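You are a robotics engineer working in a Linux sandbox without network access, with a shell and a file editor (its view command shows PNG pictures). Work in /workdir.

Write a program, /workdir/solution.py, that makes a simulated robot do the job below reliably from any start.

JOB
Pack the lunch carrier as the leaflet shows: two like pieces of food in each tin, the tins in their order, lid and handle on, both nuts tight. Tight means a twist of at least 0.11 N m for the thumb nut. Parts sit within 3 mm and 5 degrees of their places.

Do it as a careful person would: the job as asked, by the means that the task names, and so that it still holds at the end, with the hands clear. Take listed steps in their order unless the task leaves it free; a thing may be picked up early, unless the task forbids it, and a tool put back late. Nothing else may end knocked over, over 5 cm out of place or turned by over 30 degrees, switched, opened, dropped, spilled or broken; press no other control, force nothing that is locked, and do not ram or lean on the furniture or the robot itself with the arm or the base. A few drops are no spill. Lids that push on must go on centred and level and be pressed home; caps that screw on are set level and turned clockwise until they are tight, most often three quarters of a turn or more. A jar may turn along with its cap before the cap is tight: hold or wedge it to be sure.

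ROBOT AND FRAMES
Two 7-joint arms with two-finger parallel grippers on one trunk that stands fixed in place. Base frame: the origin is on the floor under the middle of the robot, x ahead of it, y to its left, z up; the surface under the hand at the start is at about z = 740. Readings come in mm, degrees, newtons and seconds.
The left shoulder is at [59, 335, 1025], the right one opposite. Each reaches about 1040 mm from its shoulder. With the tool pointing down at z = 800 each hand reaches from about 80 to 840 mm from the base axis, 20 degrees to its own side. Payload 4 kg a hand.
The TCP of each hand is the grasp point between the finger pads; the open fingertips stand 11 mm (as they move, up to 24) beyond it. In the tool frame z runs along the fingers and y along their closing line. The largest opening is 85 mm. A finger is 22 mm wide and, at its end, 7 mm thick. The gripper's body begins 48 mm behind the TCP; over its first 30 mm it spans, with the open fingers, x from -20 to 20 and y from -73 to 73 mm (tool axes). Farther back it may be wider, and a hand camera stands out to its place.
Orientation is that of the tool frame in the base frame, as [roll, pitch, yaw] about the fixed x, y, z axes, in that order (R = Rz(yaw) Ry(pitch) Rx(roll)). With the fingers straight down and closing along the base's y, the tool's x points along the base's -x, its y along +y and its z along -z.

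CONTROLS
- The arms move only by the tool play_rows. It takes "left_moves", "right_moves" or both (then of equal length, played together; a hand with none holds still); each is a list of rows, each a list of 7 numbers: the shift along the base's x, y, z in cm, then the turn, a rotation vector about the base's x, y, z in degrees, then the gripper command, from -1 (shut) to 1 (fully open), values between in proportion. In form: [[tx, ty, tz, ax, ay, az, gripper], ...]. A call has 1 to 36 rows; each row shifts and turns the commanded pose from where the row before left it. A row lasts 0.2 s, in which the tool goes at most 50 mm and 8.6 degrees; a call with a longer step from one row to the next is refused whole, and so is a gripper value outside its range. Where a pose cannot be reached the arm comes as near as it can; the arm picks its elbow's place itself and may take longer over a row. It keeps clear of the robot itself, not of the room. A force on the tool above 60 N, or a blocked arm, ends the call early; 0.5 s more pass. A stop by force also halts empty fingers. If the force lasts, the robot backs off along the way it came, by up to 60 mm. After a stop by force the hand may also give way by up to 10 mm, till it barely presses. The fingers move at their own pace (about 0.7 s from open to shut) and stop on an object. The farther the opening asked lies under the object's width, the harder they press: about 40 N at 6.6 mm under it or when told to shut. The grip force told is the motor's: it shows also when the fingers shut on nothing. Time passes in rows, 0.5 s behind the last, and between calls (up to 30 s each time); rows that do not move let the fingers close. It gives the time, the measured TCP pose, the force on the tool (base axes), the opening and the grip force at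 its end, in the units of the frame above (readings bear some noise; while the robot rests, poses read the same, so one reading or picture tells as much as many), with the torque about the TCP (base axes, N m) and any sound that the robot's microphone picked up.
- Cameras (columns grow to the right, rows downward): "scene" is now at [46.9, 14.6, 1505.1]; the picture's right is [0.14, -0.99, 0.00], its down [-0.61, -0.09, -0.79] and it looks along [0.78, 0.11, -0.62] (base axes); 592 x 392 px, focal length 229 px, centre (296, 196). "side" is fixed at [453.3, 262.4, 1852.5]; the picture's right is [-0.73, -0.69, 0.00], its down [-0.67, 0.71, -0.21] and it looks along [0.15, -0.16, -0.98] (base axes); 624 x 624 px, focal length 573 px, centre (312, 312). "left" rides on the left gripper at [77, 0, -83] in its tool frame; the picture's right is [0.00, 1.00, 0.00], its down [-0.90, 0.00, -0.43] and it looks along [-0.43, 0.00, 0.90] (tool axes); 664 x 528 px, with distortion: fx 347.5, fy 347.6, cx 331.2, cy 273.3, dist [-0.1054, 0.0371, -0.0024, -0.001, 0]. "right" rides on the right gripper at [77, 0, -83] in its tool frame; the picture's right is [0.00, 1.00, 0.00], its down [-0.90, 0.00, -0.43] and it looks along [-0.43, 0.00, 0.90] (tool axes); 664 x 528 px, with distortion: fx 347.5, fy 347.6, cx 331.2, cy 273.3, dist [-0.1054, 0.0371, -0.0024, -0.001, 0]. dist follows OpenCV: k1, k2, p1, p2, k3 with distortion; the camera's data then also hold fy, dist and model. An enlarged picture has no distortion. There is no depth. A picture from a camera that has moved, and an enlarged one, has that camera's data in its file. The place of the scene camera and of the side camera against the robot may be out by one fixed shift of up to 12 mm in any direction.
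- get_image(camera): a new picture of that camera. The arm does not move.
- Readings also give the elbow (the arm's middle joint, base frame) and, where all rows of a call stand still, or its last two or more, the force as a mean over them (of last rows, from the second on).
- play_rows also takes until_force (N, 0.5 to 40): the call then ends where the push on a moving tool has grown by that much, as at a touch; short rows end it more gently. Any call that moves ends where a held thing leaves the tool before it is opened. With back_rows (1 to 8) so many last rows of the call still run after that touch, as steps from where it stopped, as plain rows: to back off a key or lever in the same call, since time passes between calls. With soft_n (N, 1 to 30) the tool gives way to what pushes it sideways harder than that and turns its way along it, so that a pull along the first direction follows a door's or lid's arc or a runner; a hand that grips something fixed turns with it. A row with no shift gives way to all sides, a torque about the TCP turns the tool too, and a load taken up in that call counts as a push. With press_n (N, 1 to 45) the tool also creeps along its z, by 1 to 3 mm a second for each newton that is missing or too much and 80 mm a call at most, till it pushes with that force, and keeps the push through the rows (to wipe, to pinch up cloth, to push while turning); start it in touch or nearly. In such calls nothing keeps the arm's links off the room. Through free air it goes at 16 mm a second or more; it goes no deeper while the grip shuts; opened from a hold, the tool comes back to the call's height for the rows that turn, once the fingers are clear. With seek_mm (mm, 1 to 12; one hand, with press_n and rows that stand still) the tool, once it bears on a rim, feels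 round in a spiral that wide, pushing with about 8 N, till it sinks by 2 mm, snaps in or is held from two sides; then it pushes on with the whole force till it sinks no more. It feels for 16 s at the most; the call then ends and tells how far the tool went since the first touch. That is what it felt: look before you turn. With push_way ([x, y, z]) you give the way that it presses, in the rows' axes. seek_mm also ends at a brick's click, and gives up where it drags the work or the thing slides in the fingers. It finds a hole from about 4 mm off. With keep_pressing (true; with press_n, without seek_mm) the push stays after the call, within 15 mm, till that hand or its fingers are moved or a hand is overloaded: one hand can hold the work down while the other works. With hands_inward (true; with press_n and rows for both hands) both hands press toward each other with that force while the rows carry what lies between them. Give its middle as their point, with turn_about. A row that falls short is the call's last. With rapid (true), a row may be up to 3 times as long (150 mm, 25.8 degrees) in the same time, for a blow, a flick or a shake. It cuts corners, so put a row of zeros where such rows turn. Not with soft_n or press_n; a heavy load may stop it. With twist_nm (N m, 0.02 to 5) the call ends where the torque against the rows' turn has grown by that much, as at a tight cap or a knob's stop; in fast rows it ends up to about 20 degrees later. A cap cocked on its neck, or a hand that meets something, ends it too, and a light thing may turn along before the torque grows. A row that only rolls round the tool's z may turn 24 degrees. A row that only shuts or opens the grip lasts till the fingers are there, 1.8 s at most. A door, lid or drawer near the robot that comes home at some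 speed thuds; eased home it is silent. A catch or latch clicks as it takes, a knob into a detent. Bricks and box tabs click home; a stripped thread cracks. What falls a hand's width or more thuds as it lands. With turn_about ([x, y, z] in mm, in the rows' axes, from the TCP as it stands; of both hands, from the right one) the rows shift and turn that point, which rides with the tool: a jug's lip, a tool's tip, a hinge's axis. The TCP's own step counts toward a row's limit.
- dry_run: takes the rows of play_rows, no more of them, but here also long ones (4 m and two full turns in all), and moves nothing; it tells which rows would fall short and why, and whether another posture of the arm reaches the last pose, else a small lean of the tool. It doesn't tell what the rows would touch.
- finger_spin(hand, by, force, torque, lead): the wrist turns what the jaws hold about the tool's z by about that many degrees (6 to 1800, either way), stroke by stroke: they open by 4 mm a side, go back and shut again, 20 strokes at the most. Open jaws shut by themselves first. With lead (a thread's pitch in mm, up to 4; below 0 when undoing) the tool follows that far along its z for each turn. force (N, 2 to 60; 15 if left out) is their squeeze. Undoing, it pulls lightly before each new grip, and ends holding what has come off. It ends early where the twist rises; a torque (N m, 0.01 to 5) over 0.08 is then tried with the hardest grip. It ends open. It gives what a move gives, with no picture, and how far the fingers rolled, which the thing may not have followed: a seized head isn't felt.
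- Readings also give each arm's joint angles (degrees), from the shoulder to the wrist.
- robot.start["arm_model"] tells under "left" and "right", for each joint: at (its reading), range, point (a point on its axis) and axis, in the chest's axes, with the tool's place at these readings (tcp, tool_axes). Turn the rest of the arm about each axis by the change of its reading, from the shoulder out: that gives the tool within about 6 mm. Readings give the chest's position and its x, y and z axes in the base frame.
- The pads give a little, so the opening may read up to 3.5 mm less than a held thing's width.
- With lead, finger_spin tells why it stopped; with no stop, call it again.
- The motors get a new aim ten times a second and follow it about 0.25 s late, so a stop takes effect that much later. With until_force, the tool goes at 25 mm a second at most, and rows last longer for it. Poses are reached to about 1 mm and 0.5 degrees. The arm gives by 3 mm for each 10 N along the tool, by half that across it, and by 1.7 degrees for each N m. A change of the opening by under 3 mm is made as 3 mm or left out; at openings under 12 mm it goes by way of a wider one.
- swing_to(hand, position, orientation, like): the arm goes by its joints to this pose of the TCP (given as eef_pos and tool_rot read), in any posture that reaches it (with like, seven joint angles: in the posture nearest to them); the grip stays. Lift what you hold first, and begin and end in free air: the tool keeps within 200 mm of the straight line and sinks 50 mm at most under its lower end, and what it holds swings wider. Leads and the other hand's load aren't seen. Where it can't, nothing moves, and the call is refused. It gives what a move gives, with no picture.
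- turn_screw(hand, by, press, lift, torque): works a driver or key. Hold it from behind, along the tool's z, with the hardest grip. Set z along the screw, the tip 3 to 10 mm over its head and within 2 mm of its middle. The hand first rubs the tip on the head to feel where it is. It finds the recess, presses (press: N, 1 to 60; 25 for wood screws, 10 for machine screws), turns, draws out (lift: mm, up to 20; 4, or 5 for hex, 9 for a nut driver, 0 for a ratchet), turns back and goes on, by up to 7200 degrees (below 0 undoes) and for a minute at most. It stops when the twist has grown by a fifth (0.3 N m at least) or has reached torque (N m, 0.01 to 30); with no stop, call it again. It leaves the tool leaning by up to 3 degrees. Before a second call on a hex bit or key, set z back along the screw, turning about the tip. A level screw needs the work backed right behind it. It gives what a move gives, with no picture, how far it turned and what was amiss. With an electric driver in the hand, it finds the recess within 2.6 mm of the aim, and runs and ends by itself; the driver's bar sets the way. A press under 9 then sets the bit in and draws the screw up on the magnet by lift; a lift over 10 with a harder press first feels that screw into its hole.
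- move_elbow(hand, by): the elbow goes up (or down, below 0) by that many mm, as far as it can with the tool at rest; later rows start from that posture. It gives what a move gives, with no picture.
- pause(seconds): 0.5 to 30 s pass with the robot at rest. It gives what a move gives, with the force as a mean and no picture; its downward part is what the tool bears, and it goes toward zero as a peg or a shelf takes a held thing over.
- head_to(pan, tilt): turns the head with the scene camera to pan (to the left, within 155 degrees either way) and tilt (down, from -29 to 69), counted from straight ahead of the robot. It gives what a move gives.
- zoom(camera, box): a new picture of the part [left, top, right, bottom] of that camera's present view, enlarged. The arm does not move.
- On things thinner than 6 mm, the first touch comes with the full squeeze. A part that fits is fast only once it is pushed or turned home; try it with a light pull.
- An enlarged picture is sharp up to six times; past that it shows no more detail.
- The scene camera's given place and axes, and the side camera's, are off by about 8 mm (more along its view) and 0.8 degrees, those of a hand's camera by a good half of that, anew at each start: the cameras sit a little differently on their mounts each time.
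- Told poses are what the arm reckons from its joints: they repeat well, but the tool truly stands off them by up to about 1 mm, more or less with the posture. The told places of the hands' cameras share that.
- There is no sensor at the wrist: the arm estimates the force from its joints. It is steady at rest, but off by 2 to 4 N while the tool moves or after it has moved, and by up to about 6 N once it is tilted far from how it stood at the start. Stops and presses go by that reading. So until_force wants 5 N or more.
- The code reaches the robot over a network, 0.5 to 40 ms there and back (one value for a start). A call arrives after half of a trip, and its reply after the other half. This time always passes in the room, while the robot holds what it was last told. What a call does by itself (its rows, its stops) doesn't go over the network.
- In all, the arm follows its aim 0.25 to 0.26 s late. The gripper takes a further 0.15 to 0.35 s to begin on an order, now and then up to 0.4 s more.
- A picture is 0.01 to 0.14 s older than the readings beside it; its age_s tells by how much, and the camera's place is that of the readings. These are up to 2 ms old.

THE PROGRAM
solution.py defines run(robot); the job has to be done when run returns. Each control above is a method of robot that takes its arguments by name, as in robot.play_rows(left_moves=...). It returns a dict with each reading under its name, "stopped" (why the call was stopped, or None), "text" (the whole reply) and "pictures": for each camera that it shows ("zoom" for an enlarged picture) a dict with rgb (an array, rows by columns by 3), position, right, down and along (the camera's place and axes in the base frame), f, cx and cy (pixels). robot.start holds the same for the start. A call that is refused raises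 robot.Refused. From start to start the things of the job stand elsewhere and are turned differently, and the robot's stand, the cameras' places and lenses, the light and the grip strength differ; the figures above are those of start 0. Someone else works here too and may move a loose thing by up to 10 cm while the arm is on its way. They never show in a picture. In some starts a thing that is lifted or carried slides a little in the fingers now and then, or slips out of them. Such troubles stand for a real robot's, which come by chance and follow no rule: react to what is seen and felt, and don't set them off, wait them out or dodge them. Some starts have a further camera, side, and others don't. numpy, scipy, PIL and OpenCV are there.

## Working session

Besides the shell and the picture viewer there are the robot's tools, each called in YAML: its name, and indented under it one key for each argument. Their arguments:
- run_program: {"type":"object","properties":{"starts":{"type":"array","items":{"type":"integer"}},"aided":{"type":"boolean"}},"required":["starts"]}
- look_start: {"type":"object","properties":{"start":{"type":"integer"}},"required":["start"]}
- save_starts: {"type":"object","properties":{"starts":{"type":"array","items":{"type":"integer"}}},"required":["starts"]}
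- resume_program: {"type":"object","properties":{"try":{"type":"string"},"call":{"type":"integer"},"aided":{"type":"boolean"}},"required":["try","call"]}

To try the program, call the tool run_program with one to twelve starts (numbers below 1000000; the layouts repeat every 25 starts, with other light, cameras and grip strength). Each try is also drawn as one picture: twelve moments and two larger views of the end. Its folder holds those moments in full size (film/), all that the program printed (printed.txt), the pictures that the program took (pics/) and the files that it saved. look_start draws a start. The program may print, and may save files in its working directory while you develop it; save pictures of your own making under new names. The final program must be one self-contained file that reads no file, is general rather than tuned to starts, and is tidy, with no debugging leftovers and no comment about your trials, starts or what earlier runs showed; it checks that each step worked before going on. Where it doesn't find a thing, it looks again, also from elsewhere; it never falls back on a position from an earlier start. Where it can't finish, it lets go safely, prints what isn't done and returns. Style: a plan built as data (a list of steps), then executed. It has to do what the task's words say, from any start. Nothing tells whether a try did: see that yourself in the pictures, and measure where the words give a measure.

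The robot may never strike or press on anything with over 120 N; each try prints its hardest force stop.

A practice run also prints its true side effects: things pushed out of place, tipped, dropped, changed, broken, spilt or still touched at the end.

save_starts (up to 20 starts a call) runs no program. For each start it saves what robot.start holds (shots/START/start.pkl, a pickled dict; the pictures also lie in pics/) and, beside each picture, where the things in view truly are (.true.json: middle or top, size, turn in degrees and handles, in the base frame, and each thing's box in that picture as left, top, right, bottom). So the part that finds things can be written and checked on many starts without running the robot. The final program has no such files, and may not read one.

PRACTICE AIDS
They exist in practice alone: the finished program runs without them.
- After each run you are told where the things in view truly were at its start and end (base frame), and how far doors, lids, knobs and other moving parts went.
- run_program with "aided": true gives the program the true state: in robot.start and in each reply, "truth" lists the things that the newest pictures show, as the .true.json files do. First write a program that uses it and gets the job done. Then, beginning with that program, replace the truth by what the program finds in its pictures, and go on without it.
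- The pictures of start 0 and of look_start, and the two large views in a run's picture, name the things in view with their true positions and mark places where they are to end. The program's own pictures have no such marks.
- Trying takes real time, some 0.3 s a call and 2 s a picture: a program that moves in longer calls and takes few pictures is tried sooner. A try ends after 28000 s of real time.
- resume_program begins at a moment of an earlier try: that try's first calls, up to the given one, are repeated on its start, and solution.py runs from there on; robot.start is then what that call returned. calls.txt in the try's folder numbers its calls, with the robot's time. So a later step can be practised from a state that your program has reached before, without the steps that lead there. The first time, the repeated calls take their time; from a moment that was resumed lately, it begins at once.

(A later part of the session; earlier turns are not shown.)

```bash
cd /workdir && cat build.sh && wc -l src/*.py && cat src/p0_head.py src/p1_poses.py src/p2_shapes.py
```

```text
#!/bin/bash
# build.sh [final | N]: N = number of plan steps to run, with tracing
cd /workdir
python3 - "$1" <<'PY'
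import sys,glob
parts=[open(f).read().strip('\n') for f in sorted(glob.glob('src/p[0-9]_*.py'))]
s='\n\n\n'.join(parts)+'\n'
if sys.argv[1]!='final': s+=open('src/dev_rec.py').read()+f'_LAST={sys.argv[1] or 99}\n'+open('src/dev_trace.py').read()
open('solution.py','w').write(s)
PY
python3 -m py_compile solution.py; rm -rf __pycache__
   29 src/dev_rec.py
   10 src/dev_survey.py
   30 src/dev_trace.py
   23 src/p0_head.py
   79 src/p1_poses.py
  165 src/p2_shapes.py
  187 src/p3_vision.py
  198 src/p4_arm.py
  332 src/p5_parts.py
  180 src/p6_plan.py
  491 src/p7_job.py
 1724 total
"""Packs the three-tier lunch carrier as its leaflet shows.

The hand cameras are calibrated against the robot's own fingers and every part is found by
fitting a model of its edges to their pictures. The job is a list of steps (`PLAN`); each step
looks before it acts, checks its result and is tried again if that is not right.
Lengths are in mm, angles in degrees and forces in N. A pose is a 4 x 4 matrix.
"""
from contextlib import suppress
from dataclasses import dataclass
from itertools import product
from typing import Callable

import cv2
import numpy as np
from numpy.linalg import inv, norm
from scipy.spatial import Delaunay, cKDTree
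from scipy.spatial.transform import Rotation


class Trouble(Exception):
    """A step did not go as it should."""


# ---------------------------------------------------------------------------------- poses

def pose(position=(0, 0, 0), turn=(0, 0, 0)):
    """The pose, or array of poses, with this position and rotation vector."""
    position, turn = np.broadcast_arrays(np.asarray(position, float), np.asarray(turn, float))
    rotations = Rotation.from_rotvec(np.radians(turn).reshape(-1, 3)).as_matrix()
    result = np.zeros(position.shape[:-1] + (4, 4))
    result[..., :3, :3] = rotations.reshape(position.shape[:-1] + (3, 3))
    result[..., :3, 3] = position
    result[..., 3, 3] = 1
    return result


def spin(angles):
    """Turns about z."""
    return pose(turn=np.multiply.outer(angles, [0, 0, 1]))


def grid(x=0, y=0, z=0, roll=0, pitch=0, yaw=0):
    """One pose for each combination of these shifts and turns."""
    steps = np.stack(np.meshgrid(x, y, z, roll, pitch, yaw), -1).reshape(-1, 6)
    return pose(steps[:, :3], steps[:, 3:])


def place_of(frame):
    return frame[..., :3, 3]


def turn_of(frame):
    return Rotation.from_matrix(frame[..., :3, :3]).as_rotvec(degrees=True)


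def bearing(vector):
    return np.degrees(np.arctan2(vector[..., 1], vector[..., 0]))


def yaw_of(frame):
    return bearing(frame[..., :3, 0])


def tilt_of(frame):
    return np.degrees(np.arccos(np.minimum(np.abs(frame[..., 2, 2]), 1)))


def wrap(angle, period=360):
    return (angle + period / 2) % period - period / 2


def apart(one, other):
    """The distance between two poses in the ground plan."""
    return norm((place_of(one) - place_of(other))[..., :2], axis=-1)


def carried(frame, points):
    """Points given in a frame, or in each of many frames, as seen from outside it."""
    return points @ frame[..., :3, :3].swapaxes(-1, -2) + frame[..., None, :3, 3]


def raised(frame, height):
    return pose((0, 0, height)) @ frame


def turned(frame, turn, about=None):
    """The pose after a turn in base axes about a point, by default its own origin."""
    about = place_of(frame) if about is None else about
    return pose(about, turn) @ pose(-about) @ frame


def levelled(frame, height=None):
    """The pose set upright, and at this height if one is given."""
    x, y, z = place_of(frame)
    return pose((x, y, z if height is None else height), (0, 0, yaw_of(frame)))


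def pointing(position, yaw, tilt=0):
    """A tool pose: fingers down, then tilted about their closing line toward the camera."""
    return pose(position) @ spin(yaw) @ pose(turn=(0, 180 + tilt, 0))


# ---------------------------------------------------------------------------------- shapes
# A shape lists the edges that show from `eye`, in the part's own frame (origin under its
# middle, x through the rods). A row is: point, tangent, outward normal and shade, which is
# 1 where it is brighter outward, -1 where it is darker and 0 where it may be either.

TABLE = 740
ROD_X, ROD_TOP = 75, 146.5
FRAME_TOP = 7
TIN_RADIUS, TIN_HEIGHT, TIN_FLOOR, EAR_UNDERSIDE = 60.1, 40, 4, 28
LID_SPIGOT, LID_FACE = 6, 10
HANDLE_FOOT, BAR_HEIGHT = 4, 52
NUT_RADIUS, NUT_HEIGHT = 12.4, 16
PLATTER_FLOOR, PLATTER_RIM = 4, 12
SIDES = (1, -1)


def arc(centre, radius, count, shade=0, middle=0, sweep=360):
    angles = np.radians(middle + sweep * ((np.arange(count) + 0.5) / count - 0.5))
    outward = np.c_[np.cos(angles), np.sin(angles), np.zeros(count)]
    return np.c_[centre + radius * outward, np.cross((0, 0, 1), outward), outward,
                 np.full(count, shade)]


def segment(start, end, outward, count, shade=0):
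    along = np.subtract(end, start)
    points = start + np.outer((np.arange(count) + 0.5) / count, along)
    return np.c_[points, np.tile([*along / norm(along), *outward, shade], (count, 1))]


def flanks(eye, start, end, radii, count, shade=0):
    """The two sides of a round bar."""
    axis = np.subtract(end, start) / norm(np.subtract(end, start))
    across = np.cross(axis, eye - start)
    across /= norm(across)
    return np.vstack([segment(start + side * radii[0] * across, end + side * radii[1] * across,
                              side * across, count, shade) for side in SIDES])


def contour(eye, profile, count):
    """The outline of a convex turned body with this (radius, height) profile."""
    radii, heights = np.transpose(profile)
    sight = eye - (0, 0, heights.mean())
    across = np.cross(sight, (0.01, 0.02, 1))
    up = np.cross(across, sight)
    ring = arc((0, 0, 0), 1, count)
    outward = np.outer(ring[:, 0], across / norm(across)) + np.outer(ring[:, 1], up / norm(up))
    flat = norm(outward[:, :2], axis=1, keepdims=True)
    widest = np.argmax(flat * radii + outward[:, 2:] * heights, axis=1)
    points = np.c_[outward[:, :2] / flat * radii[widest, None], heights[widest]]
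    return np.c_[points, np.cross(sight / norm(sight), outward), outward, np.zeros(count)]


def near_side(edges, eye):
    return edges[np.sum(edges[:, 6:9] * (eye - edges[:, :3]), axis=1) > 0]


def far_side(edges, eye):
    return edges[np.sum(edges[:, 6:9] * (eye - edges[:, :3]), axis=1) <= 0]


def unhidden(edges, eye, solids):
    """The edges that no upright cylinder (x, y, radius, bottom, top) hides from above."""
    for x, y, radius, bottom, top in solids:
        points, sight = edges[:, :3], eye - edges[:, :3]
        nearest = np.sum(((x, y) - points[:, :2]) * sight[:, :2], axis=1)
        nearest /= np.sum(sight[:, :2] ** 2, axis=1) + 1e-9
        low, high = ((level - points[:, 2]) / sight[:, 2] for level in (bottom, top))
        share = np.clip(nearest, np.maximum(low, 0), high)[:, None]
        miss = norm(points[:, :2] + share * sight[:, :2] - (x, y), axis=1)
        edges = edges[(miss > radius + 1) | (high <= 0)]
    return edges


def lifted(shape, eye, height):
    edges = shape(eye - (0, 0, height))
    edges[:, 2] += height
    return edges


def pads_shape(_eye):
    """The grey strips of the open and the shut pads and the open ones' faces, in the tool frame."""
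    edges = []
    for side, (face, tip) in product(SIDES, ((42.45, 10.4), (-1.5, 23.5))):
        inner, outer, root, half = face + 2.2, face + 7.3, tip - 36.3, 10.4
        near, far = side * (inner + 0.8), side * (outer - 0.8)
        edges += [
            segment((half, side * inner, root + 1), (half, side * inner, tip - 6),
                    (0, -side, 0), 20, -1),
            segment((half, side * outer, root + 1), (half, side * outer, tip - 14),
                    (0, side, 0), 16, -1),
            segment((half, near, root), (half, far, root), (0, 0, -1), 8, -1),
            segment((half, near, tip - 1.95), (half, far, tip - 1.95), (0, 0, 1), 8)]
        if face > 0:
            edges += [
                segment((-half, side * face, root + 2), (-half, side * face, tip - 6),
                        (-1, 0, 0), 20, 1),
                segment((-6, side * face, tip), (6, side * face, tip), (0, 0, 1), 10, 1)]
    return np.vstack(edges)


def tin_shape(eye):
    top, under_rim = (0, 0, TIN_HEIGHT), (0, 0, TIN_HEIGHT - 2)
    ears = [arc((side * ROD_X, 0, 32), *ring) for side in SIDES
            for ring in ((9.55, 18, 0, 90 - 90 * side, 220), (4.1, 12))]
    return np.vstack([
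        far_side(arc(top, TIN_RADIUS, 80, 1), eye),
        near_side(arc(top, 57.1, 80, -1), eye), far_side(arc(under_rim, 57.1, 80, -1), eye),
        *[segment((-48, 1.5 * side, 33), (48, 1.5 * side, 33), (0, side, 0), 16, -1)
          for side in SIDES],
        unhidden(np.vstack(ears), eye, [(0, 0, TIN_RADIUS, 0, TIN_HEIGHT)])])


def rod_shape(eye, side, bottom):
    """A rod from this height up."""
    x = side * ROD_X
    count = int(np.clip((ROD_TOP - bottom) / 3, 8, 20))
    return np.vstack([flanks(eye, (x, 0, bottom), (x, 0, ROD_TOP - 1.5), (2.9, 2.9), count),
                      far_side(arc((x, 0, ROD_TOP), 2.1, 10), eye)])


def frame_shape(eye):
    disc = arc((0, 0, FRAME_TOP - 0.7), 62.5, 90)
    edges = [disc[np.abs(disc[:, 1]) > 12]]
    for side in SIDES:
        edges += [segment((84 * side, -8, 5), (84 * side, 8, 5), (side, 0, 0), 6),
                  rod_shape(eye, side, 25)]
        edges += [segment((65 * side, 10.6 * edge, 5), (82 * side, 10.6 * edge, 5),
                          (0, edge, 0), 6) for edge in SIDES]
    return np.vstack(edges)


def lid_shape(eye):
    rim = unhidden(arc((0, 0, LID_FACE - 0.8), 60, 90), eye, [(0, 0, 11, LID_FACE, 29)])
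    return np.vstack([rim, far_side(arc((0, 0, 27.7), 11.1, 24, 1), eye)])


HANDLE_GRIP = [(x, 0, 11, 42 if abs(x) < 30 else HANDLE_FOOT, 62) for x in range(-30, 31, 10)]


def handle_shape(eye):
    feet, upper = [], []
    for side in SIDES:
        ring = (side * ROD_X, 0, HANDLE_FOOT)
        feet += [arc(ring, 12.55, 24, 0, 90 - 90 * side, 210), arc(ring, 4.05, 12)]
        upper += [flanks(eye, (0, 0, BAR_HEIGHT), (24 * side, 0, BAR_HEIGHT), (9.35, 7.95), 6)]
        for edge in SIDES:
            feet.append(segment((40 * side, 14.85 * edge, HANDLE_FOOT),
                                (65 * side, 14.85 * edge, HANDLE_FOOT), (0, edge, 0), 10))
            x = side * (35.35 + 1.2 * edge)
            upper.append(segment((x, -10, 61.8), (x, 10, 61.8), (side * edge, 0, 0), 7))
            if side * eye[0] > 50:
                upper.append(segment((36.5 * side, 10.7 * edge, 12),
                                     (36.5 * side, 10.7 * edge, 58), (0, edge, 0), 8))
    return np.vstack([unhidden(np.vstack(feet), eye, HANDLE_GRIP), *upper])


def nut_shape(eye):
    top = (0, 0, NUT_HEIGHT)
    return np.vstack([arc(top, NUT_RADIUS, 48), arc(top, 3.25, 16, 1)])


def food_shape(profile):
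    return lambda eye: contour(eye, profile, 60)
```

```bash
cd /workdir && cat src/p3_vision.py src/p4_arm.py
```

```text
# ---------------------------------------------------------------------------------- vision

COARSE, FINE = (3, 2, 1.2, 0.8, 0.8), (2, 1.2, 0.8, 0.8)  # a fit's reach, round by round

# Colour axes in which the table's grain is faint and any change of hue is strong.
COLOUR_AXES = np.array([[0.47, 0.32, 0.19], [-0.70, 0.10, 1.32], [-0.62, 1.26, -0.62]], np.float32)


def sample(image, pixels):
    pixels = pixels.astype(np.float32)
    return cv2.remap(image, pixels[..., 0], pixels[..., 1], cv2.INTER_LINEAR,
                     borderMode=cv2.BORDER_REPLICATE)


def edge_field(image, blur):
    """For each pixel a vector at twice the angle of its edge, of length 1 at a clear edge."""
    smooth = cv2.GaussianBlur(image, (0, 0), blur)
    dx, dy = (cv2.Sobel(smooth, cv2.CV_32F, *order, scale=blur / 8) for order in ((1, 0), (0, 1)))
    xx, yy, xy = (np.einsum("ijk,ijk->ij", a, b) for a, b in ((dx, dx), (dy, dy), (dx, dy)))
    return np.dstack([xx - yy, 2 * xy]) / (xx + yy + 16)[..., None]


def doubled(normals):
    x, y = normals[..., 0], normals[..., 1]
    return np.stack([x * x - y * y, 2 * x * y], -1)


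class View:
    """A picture, the poses of its camera and tool, and which of its pixels are not covered."""

    def __init__(self, picture, camera, tool):
        self.picture, self.camera, self.tool = picture, camera, tool
        self.rgb = picture["rgb"]
        self.image = cv2.GaussianBlur(cv2.transform(np.float32(self.rgb), COLOUR_AXES), (0, 0), 0.8)
        self.clear = np.zeros(self.rgb.shape[:2], np.uint8)
        self.clear[4:-4, 4:-4] = 1
        self.fields = {}

    def project(self, points):
        local = (points - place_of(self.camera)) @ self.camera[:3, :3]
        depth = np.maximum(local[..., 2], 1)
        x, y = (np.clip(local[..., axis] / depth, -1.6, 1.6) for axis in (0, 1))
        k1, k2, p1, p2, k3 = self.picture["dist"]
        rr = x * x + y * y
        gain = 1 + rr * (k1 + rr * (k2 + rr * k3))
        u = x * gain + 2 * p1 * x * y + p2 * (rr + 2 * x * x)
        v = y * gain + p1 * (rr + 2 * y * y) + 2 * p2 * x * y
        return np.stack([self.picture["cx"] - 0.5 + self.picture["f"] * u,
                         self.picture["cy"] - 0.5 + self.picture["fy"] * v], -1)

    def shows(self, pixels):
        index = np.clip(np.rint(pixels).astype(int), 0, np.array(self.clear.shape[::-1]) - 1)
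        return self.clear[index[..., 1], index[..., 0]] > 0

    def cover(self, hulls):
        """Leaves out what lies behind these convex bodies, each given by its corners."""
        for corners in hulls:
            outline = cv2.convexHull(np.int32(np.rint(self.project(corners))))
            cv2.fillConvexPoly(self.clear, outline, 0)
            cv2.polylines(self.clear, [outline], True, 0, 5)
        return self

    def eye(self, frame):
        return place_of(inv(frame) @ self.camera)

    def scale(self, frame):
        """Pixels for each mm near this frame."""
        return self.picture["f"] / max(norm(self.eye(frame)) * 0.9, 60)

    def colours(self, points):
        pixels = self.project(points)
        return sample(self.rgb, pixels[None])[0][self.shows(pixels)].astype(float)

    def trace(self, frames, edges):
        """Where the edges fall in the picture, and their normals there."""
        pixels = self.project(carried(frames, edges[:, :3]))
        along = self.project(carried(frames, edges[:, :3] + 0.1 * edges[:, 3:6])) - pixels
        return pixels, along[..., ::-1] * (1, -1) / (norm(along, axis=-1, keepdims=True) + 1e-9)

    def support(self, frames, edges, slack):
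        """For each frame: the evidence for the edges within `slack` mm, and how many show."""
        blur = float(np.clip(round(0.7 * slack * self.scale(frames[0])), 1, 5))
        if blur not in self.fields:
            self.fields[blur] = edge_field(self.image, blur)
        pixels, normals = self.trace(frames, edges)
        shown = self.shows(pixels)
        evidence = np.sum(sample(self.fields[blur], pixels) * doubled(normals), axis=-1)
        return np.sum(evidence * shown, axis=-1), np.sum(shown, axis=-1)

    def match(self, frame, edges, reach):
        """How far each edge must move to meet one in the picture, and how the pose moves it."""
        pixels, normals = self.trace(frame, edges)
        outward = self.project(carried(frame, edges[:, :3] + 0.1 * edges[:, 6:9])) - pixels
        normals *= np.where(np.sum(outward * normals, axis=1) < 0, -1, 1)[:, None]
        steps = np.arange(-reach - 1, reach + 1.01, 0.5)
        line = pixels[:, None] + steps[:, None] * normals[:, None]
        sideways = (normals[:, ::-1] * (1, -1))[:, None]
        profile = sum(sample(self.image, line + k * sideways) for k in (-1, 0, 1)) / 3
        slope, steps = profile[:, 2:] - profile[:, :-2], steps[2:-2]
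        strength = norm(slope, axis=2)
        before, here, after = strength[:, :-2], strength[:, 1:-1], strength[:, 2:]
        peak = (here >= before) & (here >= after) & (slope[:, 1:-1, 0] * edges[:, 9:] >= 0)
        merit = peak * np.minimum(here, 20 if reach < 6 else 60) * np.exp(-(steps / reach) ** 2)
        best = np.arange(len(edges)), np.argmax(merit, axis=1)
        bend = np.minimum(before[best] - 2 * here[best] + after[best], -1e-6)
        offsets = steps[best[1]] + 0.25 * (before[best] - after[best]) / bend
        nudges = pose(0.01 * np.eye(6)[:, :3], 0.01 * np.eye(6)[:, 3:])
        moved = self.project(carried(frame @ nudges, edges[:, :3])) - pixels
        found = self.shows(pixels) & (merit[best] > 0) & (here[best] > 2.5)
        return offsets[found], np.sum(moved * normals, axis=-1).T[found] / 0.01


def agreement(shape, views, frames, slack=0.5):
    """For each pose, the share of the shape's edges that the pictures bear out."""
    evidence = shown = 0
    for view in views:
        more, count = view.support(frames, shape(view.eye(frames[len(frames) // 2])), slack)
        evidence, shown = evidence + more, shown + count
    return evidence / np.maximum(shown, max(20, 0.7 * np.max(shown)))


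def best_of(shape, views, frames, slack):
    return frames[np.argmax(agreement(shape, views, frames, slack))]


def fit(shape, views, guess, spread, reaches=COARSE):
    """The pose near `guess` that lays the shape on the pictures' edges, and its agreement.

    `spread` is how far the guess may be out, along and about its own three axes.
    """
    frame, stiffness = guess, np.diag(1 / np.square(spread))
    for reach in reaches:
        pixels = [max(2, reach * view.scale(frame)) for view in views]
        matches = [view.match(frame, shape(view.eye(frame)), span)
                   for view, span in zip(views, pixels)]
        offsets, slopes = (np.concatenate(part) for part in zip(*matches))
        drift = inv(guess) @ frame
        drift = np.r_[place_of(drift), turn_of(drift)]
        step = np.zeros(6)
        for tolerance in max(pixels) / np.array([1, 2, 3, 4, 4]):
            weights = 0.25 / (1 + ((offsets - slopes @ step) / tolerance) ** 2)
            step = np.linalg.solve(slopes.T * weights @ slopes + stiffness,
                                   slopes.T * weights @ offsets - stiffness @ drift)
        frame = frame @ pose(step[:3], step[3:])
    return frame, agreement(shape, views, frame[None])[0]


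def settle(shape, views, guess, spread):
    """Like `fit`, but from the best of many poses over the spread's x, y and yaw."""
    x, y, yaw = (step * np.arange(-int(spread[axis]), int(spread[axis]) + 1)
                 for axis, step in ((0, 1.5), (1, 1.5), (5, 1.5)))
    start = best_of(shape, views, guess @ grid(x, y, yaw=yaw), 0.7)
    return fit(shape, views, start, spread, FINE)


def ground_plan(region, height, cell):
    """Points on a level grid over the region (x from, x to, y from, y to)."""
    x, y = np.meshgrid(np.arange(*region[:2], cell), np.arange(*region[2:], cell))
    return np.dstack([x, y, np.full(x.shape, height)])


def find_rings(views, region, height, radius, count, cell=1.5):
    """The middles of the most likely level circles of this radius at this height."""
    points = ground_plan(np.add(region, np.multiply(radius, (-1, 1, -1, 1))), height, cell)
    evidence = seen = 0
    for view in views:
        pixels = view.project(points)
        shown = view.shows(pixels)
        evidence = evidence + edge_field(sample(view.image, pixels), 0.8) * shown[..., None]
        seen = seen + shown
    evidence = np.float32(evidence / np.maximum(seen, 1)[..., None])
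    half = int(radius / cell) + 3
    spokes = np.dstack(np.meshgrid(*[cell * np.arange(-half, half + 1)] * 2))
    distance = norm(spokes, axis=2, keepdims=True) + 1e-9
    template = np.exp(-((distance - radius) / cell) ** 2) * doubled(spokes / distance)
    votes = sum(cv2.filter2D(evidence[..., k], -1, np.float32(template[..., k]),
                             borderType=cv2.BORDER_CONSTANT) for k in (0, 1))
    peaks = (votes >= cv2.dilate(votes, np.ones((15, 15), np.uint8))) & (votes > 0)
    return points[peaks][np.argsort(-votes[peaks])[:count]]


def colour_at(views, frame, points):
    """The middling colour of these points of a part; black if none of them shows."""
    colours = np.vstack([view.colours(carried(frame, points)) for view in views])
    return np.median(colours, axis=0) + 1 if len(colours) else np.ones(3)


# ---------------------------------------------------------------------------------- arms

SHOULDERS = {"left": np.array([60, 330, 1025]), "right": np.array([60, -330, 1025])}
WRIST_TO_TCP, ARM_REACH = 309.5, 720
TWIST_SPAN = 143
EASY_POSTURE = [0, 25, 0, 85, 0, 70, 0]
FULL_OPENING = 85
STILL = np.zeros(6)
TRAVEL_HEIGHT = TABLE + 260
NOMINAL_MOUNT = pose((77, 0, -82)) @ pose(turn=(0, -25.5, 0)) @ spin(90)


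def gripper_boxes(gap):
    """The hand as boxes (low corner, high corner) in the tool frame; the fingers come first."""
    face, tip = gap / 2, 24.3 - 13.3 * (gap / FULL_OPENING) ** 2.3
    finger = np.array([[(-11, face, tip - 38), (11, face + 7.5, tip)],
                       [(-8, face + 7, tip - 32), (8, face + 14, tip - 7)],
                       [(-13, face, tip - 60), (13, face + 21, tip - 32)],
                       [(-19.5, face + 8, -55), (19.5, face + 32.5, tip - 42)]])
    body = [[(-20, -max(face + 31, 58), -80), (20, max(face + 31, 58), -48)],
            [(-42, -42, -330), (42, 42, -78)],
            [(55, -22, -110), (100, 22, -66)],
            [(-62, -45, -170), (80, 45, -98)]]
    return np.vstack([finger, np.sort(finger * (1, -1, 1), axis=1), body])


def box_corners(box):
    return np.stack(np.meshgrid(*box.T), -1).reshape(-1, 3)


def clearance(tools, gap, obstacles):
    """For each tool pose, the least distance from the hand to the balls (x, y, z, radius)."""
    points = carried(inv(tools), obstacles[:, :3])
    least = np.full(len(tools), np.inf)
    for low, high in gripper_boxes(gap):
        outside = np.maximum(np.maximum(low - points, points - high), 0)
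        least = np.minimum(least, np.min(norm(outside, axis=-1) - obstacles[:, 3], axis=-1))
    return least


def lean_and_yaw(tool):
    """A tool's orientation as a yaw about the vertical, followed by a lean away from it."""
    axis = np.cross((0, 0, -1), tool[..., :3, 2])
    lean = axis / (norm(axis, axis=-1, keepdims=True) + 1e-12) * tilt_of(tool)[..., None]
    return lean, bearing(-(pose(turn=-lean) @ tool)[..., :3, 0])


class Link:
    """The robot and its newest readings."""

    def __init__(self, robot):
        self.robot, self.readings = robot, robot.start

    def call(self, control, **arguments):
        try:
            reply = getattr(self.robot, control)(**arguments)
        except self.robot.Refused as refusal:
            raise Trouble(f"{control} was refused: {refusal}") from refusal
        if "left_eef_pos" in reply:
            self.readings = reply
        return reply


class Arm:
    """One arm with its gripper and camera."""

    def __init__(self, link, side):
        self.link, self.side = link, side
        self.shoulder = SHOULDERS[side]
        self.mount = NOMINAL_MOUNT
        self.opening = FULL_OPENING
        self.is_parked = False
        self.load = None    # the thing that it holds
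        self.grip = None    # the tool's pose in that thing's frame, as last measured
        self.anchor = None  # the same, as it was taken or after it last slid

    def reading(self, name):
        return self.link.readings[f"{self.side}_{name}"]

    @property
    def tool(self):
        turn = Rotation.from_euler("xyz", self.reading("tool_rot"), degrees=True)
        return pose(self.reading("eef_pos"), turn.as_rotvec(degrees=True))

    @property
    def gap(self):
        return self.reading("finger_gap")

    def is_at(self, tool):
        miss = inv(self.tool) @ tool
        return norm(place_of(miss)) < 5 and norm(turn_of(miss)) < 3

    def to_wrist(self, tools):
        return place_of(tools) - WRIST_TO_TCP * tools[..., :3, 2] - self.shoulder

    def overreach(self, tools):
        return norm(self.to_wrist(tools), axis=-1) - ARM_REACH

    def twist(self, tools):
        """The hand's yaw against the arm's own direction; the last joint bounds it."""
        return (lean_and_yaw(tools)[1] - bearing(self.to_wrist(tools))) % 360

    def within_reach(self, tools):
        """The poses, drawn in toward the shoulder at the same height if they lie too far out."""
        wrist = self.to_wrist(tools)
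        share = np.sqrt(ARM_REACH ** 2 - wrist[..., 2] ** 2) / norm(wrist[..., :2], axis=-1)
        return pose(np.minimum(share - 1, 0)[..., None] * wrist * (1, 1, 0)) @ tools

    def play(self, rows, **options):
        """Plays rows of (shift, turn) and tells why they were cut short, if they were."""
        grip = 2 * self.opening / FULL_OPENING - 1
        rows = [[*(float(mm) / 10 for mm in row[:3]), *map(float, row[3:]), grip] for row in rows]
        for first in range(0, len(rows), 36):
            reply = self.link.call("play_rows", **{f"{self.side}_moves": rows[first:first + 36]},
                                   **options)
            if reply["stopped"]:
                return reply["stopped"]
        return None

    def rows(self, targets, step, turn):
        """Rows along straight lines, turning the way round that the last joint allows."""
        rows = []
        for start, end in zip((self.tool, *targets), targets):
            (lean, yaw), (end_lean, end_yaw) = lean_and_yaw(start), lean_and_yaw(end)
            swing = end_yaw - yaw
            swing += 360 * round((self.twist(end) - self.twist(start) - swing) / 360)
            shift = place_of(end) - place_of(start)
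            count = int(max(norm(shift) / step, np.hypot(swing, norm(end_lean - lean)) / turn)) + 1
            share = np.linspace(0, 1, count + 1)
            path = pose(turn=lean + np.outer(share, end_lean - lean)) @ spin(yaw + swing * share)
            rows += [[*shift / count, *change] for change in turn_of(path[1:] @ inv(path[:-1]))]
        return rows

    def move(self, *targets, step=45, turn=7.5):
        """Goes through free air from pose to pose."""
        for poses in (targets, targets[-1:]):
            stopped = self.play([*self.rows(poses, step, turn), STILL])
            if stopped:
                raise Trouble(f"the {self.side} arm {stopped}")
            if self.is_at(targets[-1]):
                return
        raise Trouble(f"the {self.side} arm fell short")

    def ladder(self, tool, height):
        """Poses from this one up to a height, as straight as the arm's reach allows."""
        top = max(height - tool[2, 3], 0)
        rises = [rise for rise in (45, 120) if rise < top - 20] + [top]
        return [self.within_reach(raised(tool, rise)) for rise in rises]

    def rise(self):
        if self.tool[2, 3] < TRAVEL_HEIGHT - 5:
            self.move(*self.ladder(self.tool, TRAVEL_HEIGHT))

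    def travel(self, target, height=TRAVEL_HEIGHT):
        """Goes up, across at this height and down to a pose."""
        up, down = self.ladder(self.tool, height), self.ladder(target, height)[::-1]
        self.move(*up, up[-1], down[0], *down, target)

    def feel(self, *targets, force, step=4):
        """Goes slowly from pose to pose and tells whether it met something on the way."""
        return bool(self.play(self.rows(targets, step, 2), until_force=force))

    def set_jaws(self, opening):
        """Tells whether the fingers went all their way."""
        self.opening = opening
        return not self.play([STILL, STILL])

    def swing(self, target):
        """Goes to a pose by the joints, into the arm's easiest posture."""
        angles = Rotation.from_matrix(target[:3, :3]).as_euler("xyz", degrees=True)
        self.link.call("swing_to", hand=self.side, position=place_of(target).tolist(),
                       orientation=angles.tolist(), like=EASY_POSTURE)

    def snap(self):
        """A picture with its tool pose; the picture's axes tell that more finely."""
        picture = self.link.call("get_image", camera=self.side)["pictures"][self.side]
        axes = np.transpose([picture["right"], picture["down"], picture["along"]])
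        turn = Rotation.from_matrix(axes @ NOMINAL_MOUNT[:3, :3].T).as_rotvec(degrees=True)
        return picture, pose(self.reading("eef_pos"), turn), self.gap

    def view(self, snapshot=None):
        picture, tool, gap = snapshot or self.snap()
        fingers = [carried(tool, box_corners(box)) for box in gripper_boxes(gap)[:-3]]
        return View(picture, tool @ self.mount, tool).cover(fingers)

    def calibrate(self, snapshots):
        """Finds how the camera sits on the hand from pictures of the open and shut fingers."""
        middle = [box_corners(np.array([(-25, -22, -45), (25, 22, 40)]))]
        outside = [middle[0] + (0, 46 * side, 0) for side in SIDES]
        views = [View(picture, NOMINAL_MOUNT, None).cover(middle if gap > 40 else outside)
                 for picture, _, gap in snapshots]
        frame = best_of(pads_shape, views, grid(*[np.arange(-9, 9.1, 1.5)] * 3), 1.2)
        frame, quality = fit(pads_shape, views, frame, (9, 9, 9, 1, 1, 1), (1.5, 1, 0.7, 0.5, 0.5))
        if quality < 0.4:
            raise Trouble(f"the {self.side} camera does not show its fingers clearly")
        self.mount = inv(frame) @ NOMINAL_MOUNT
```

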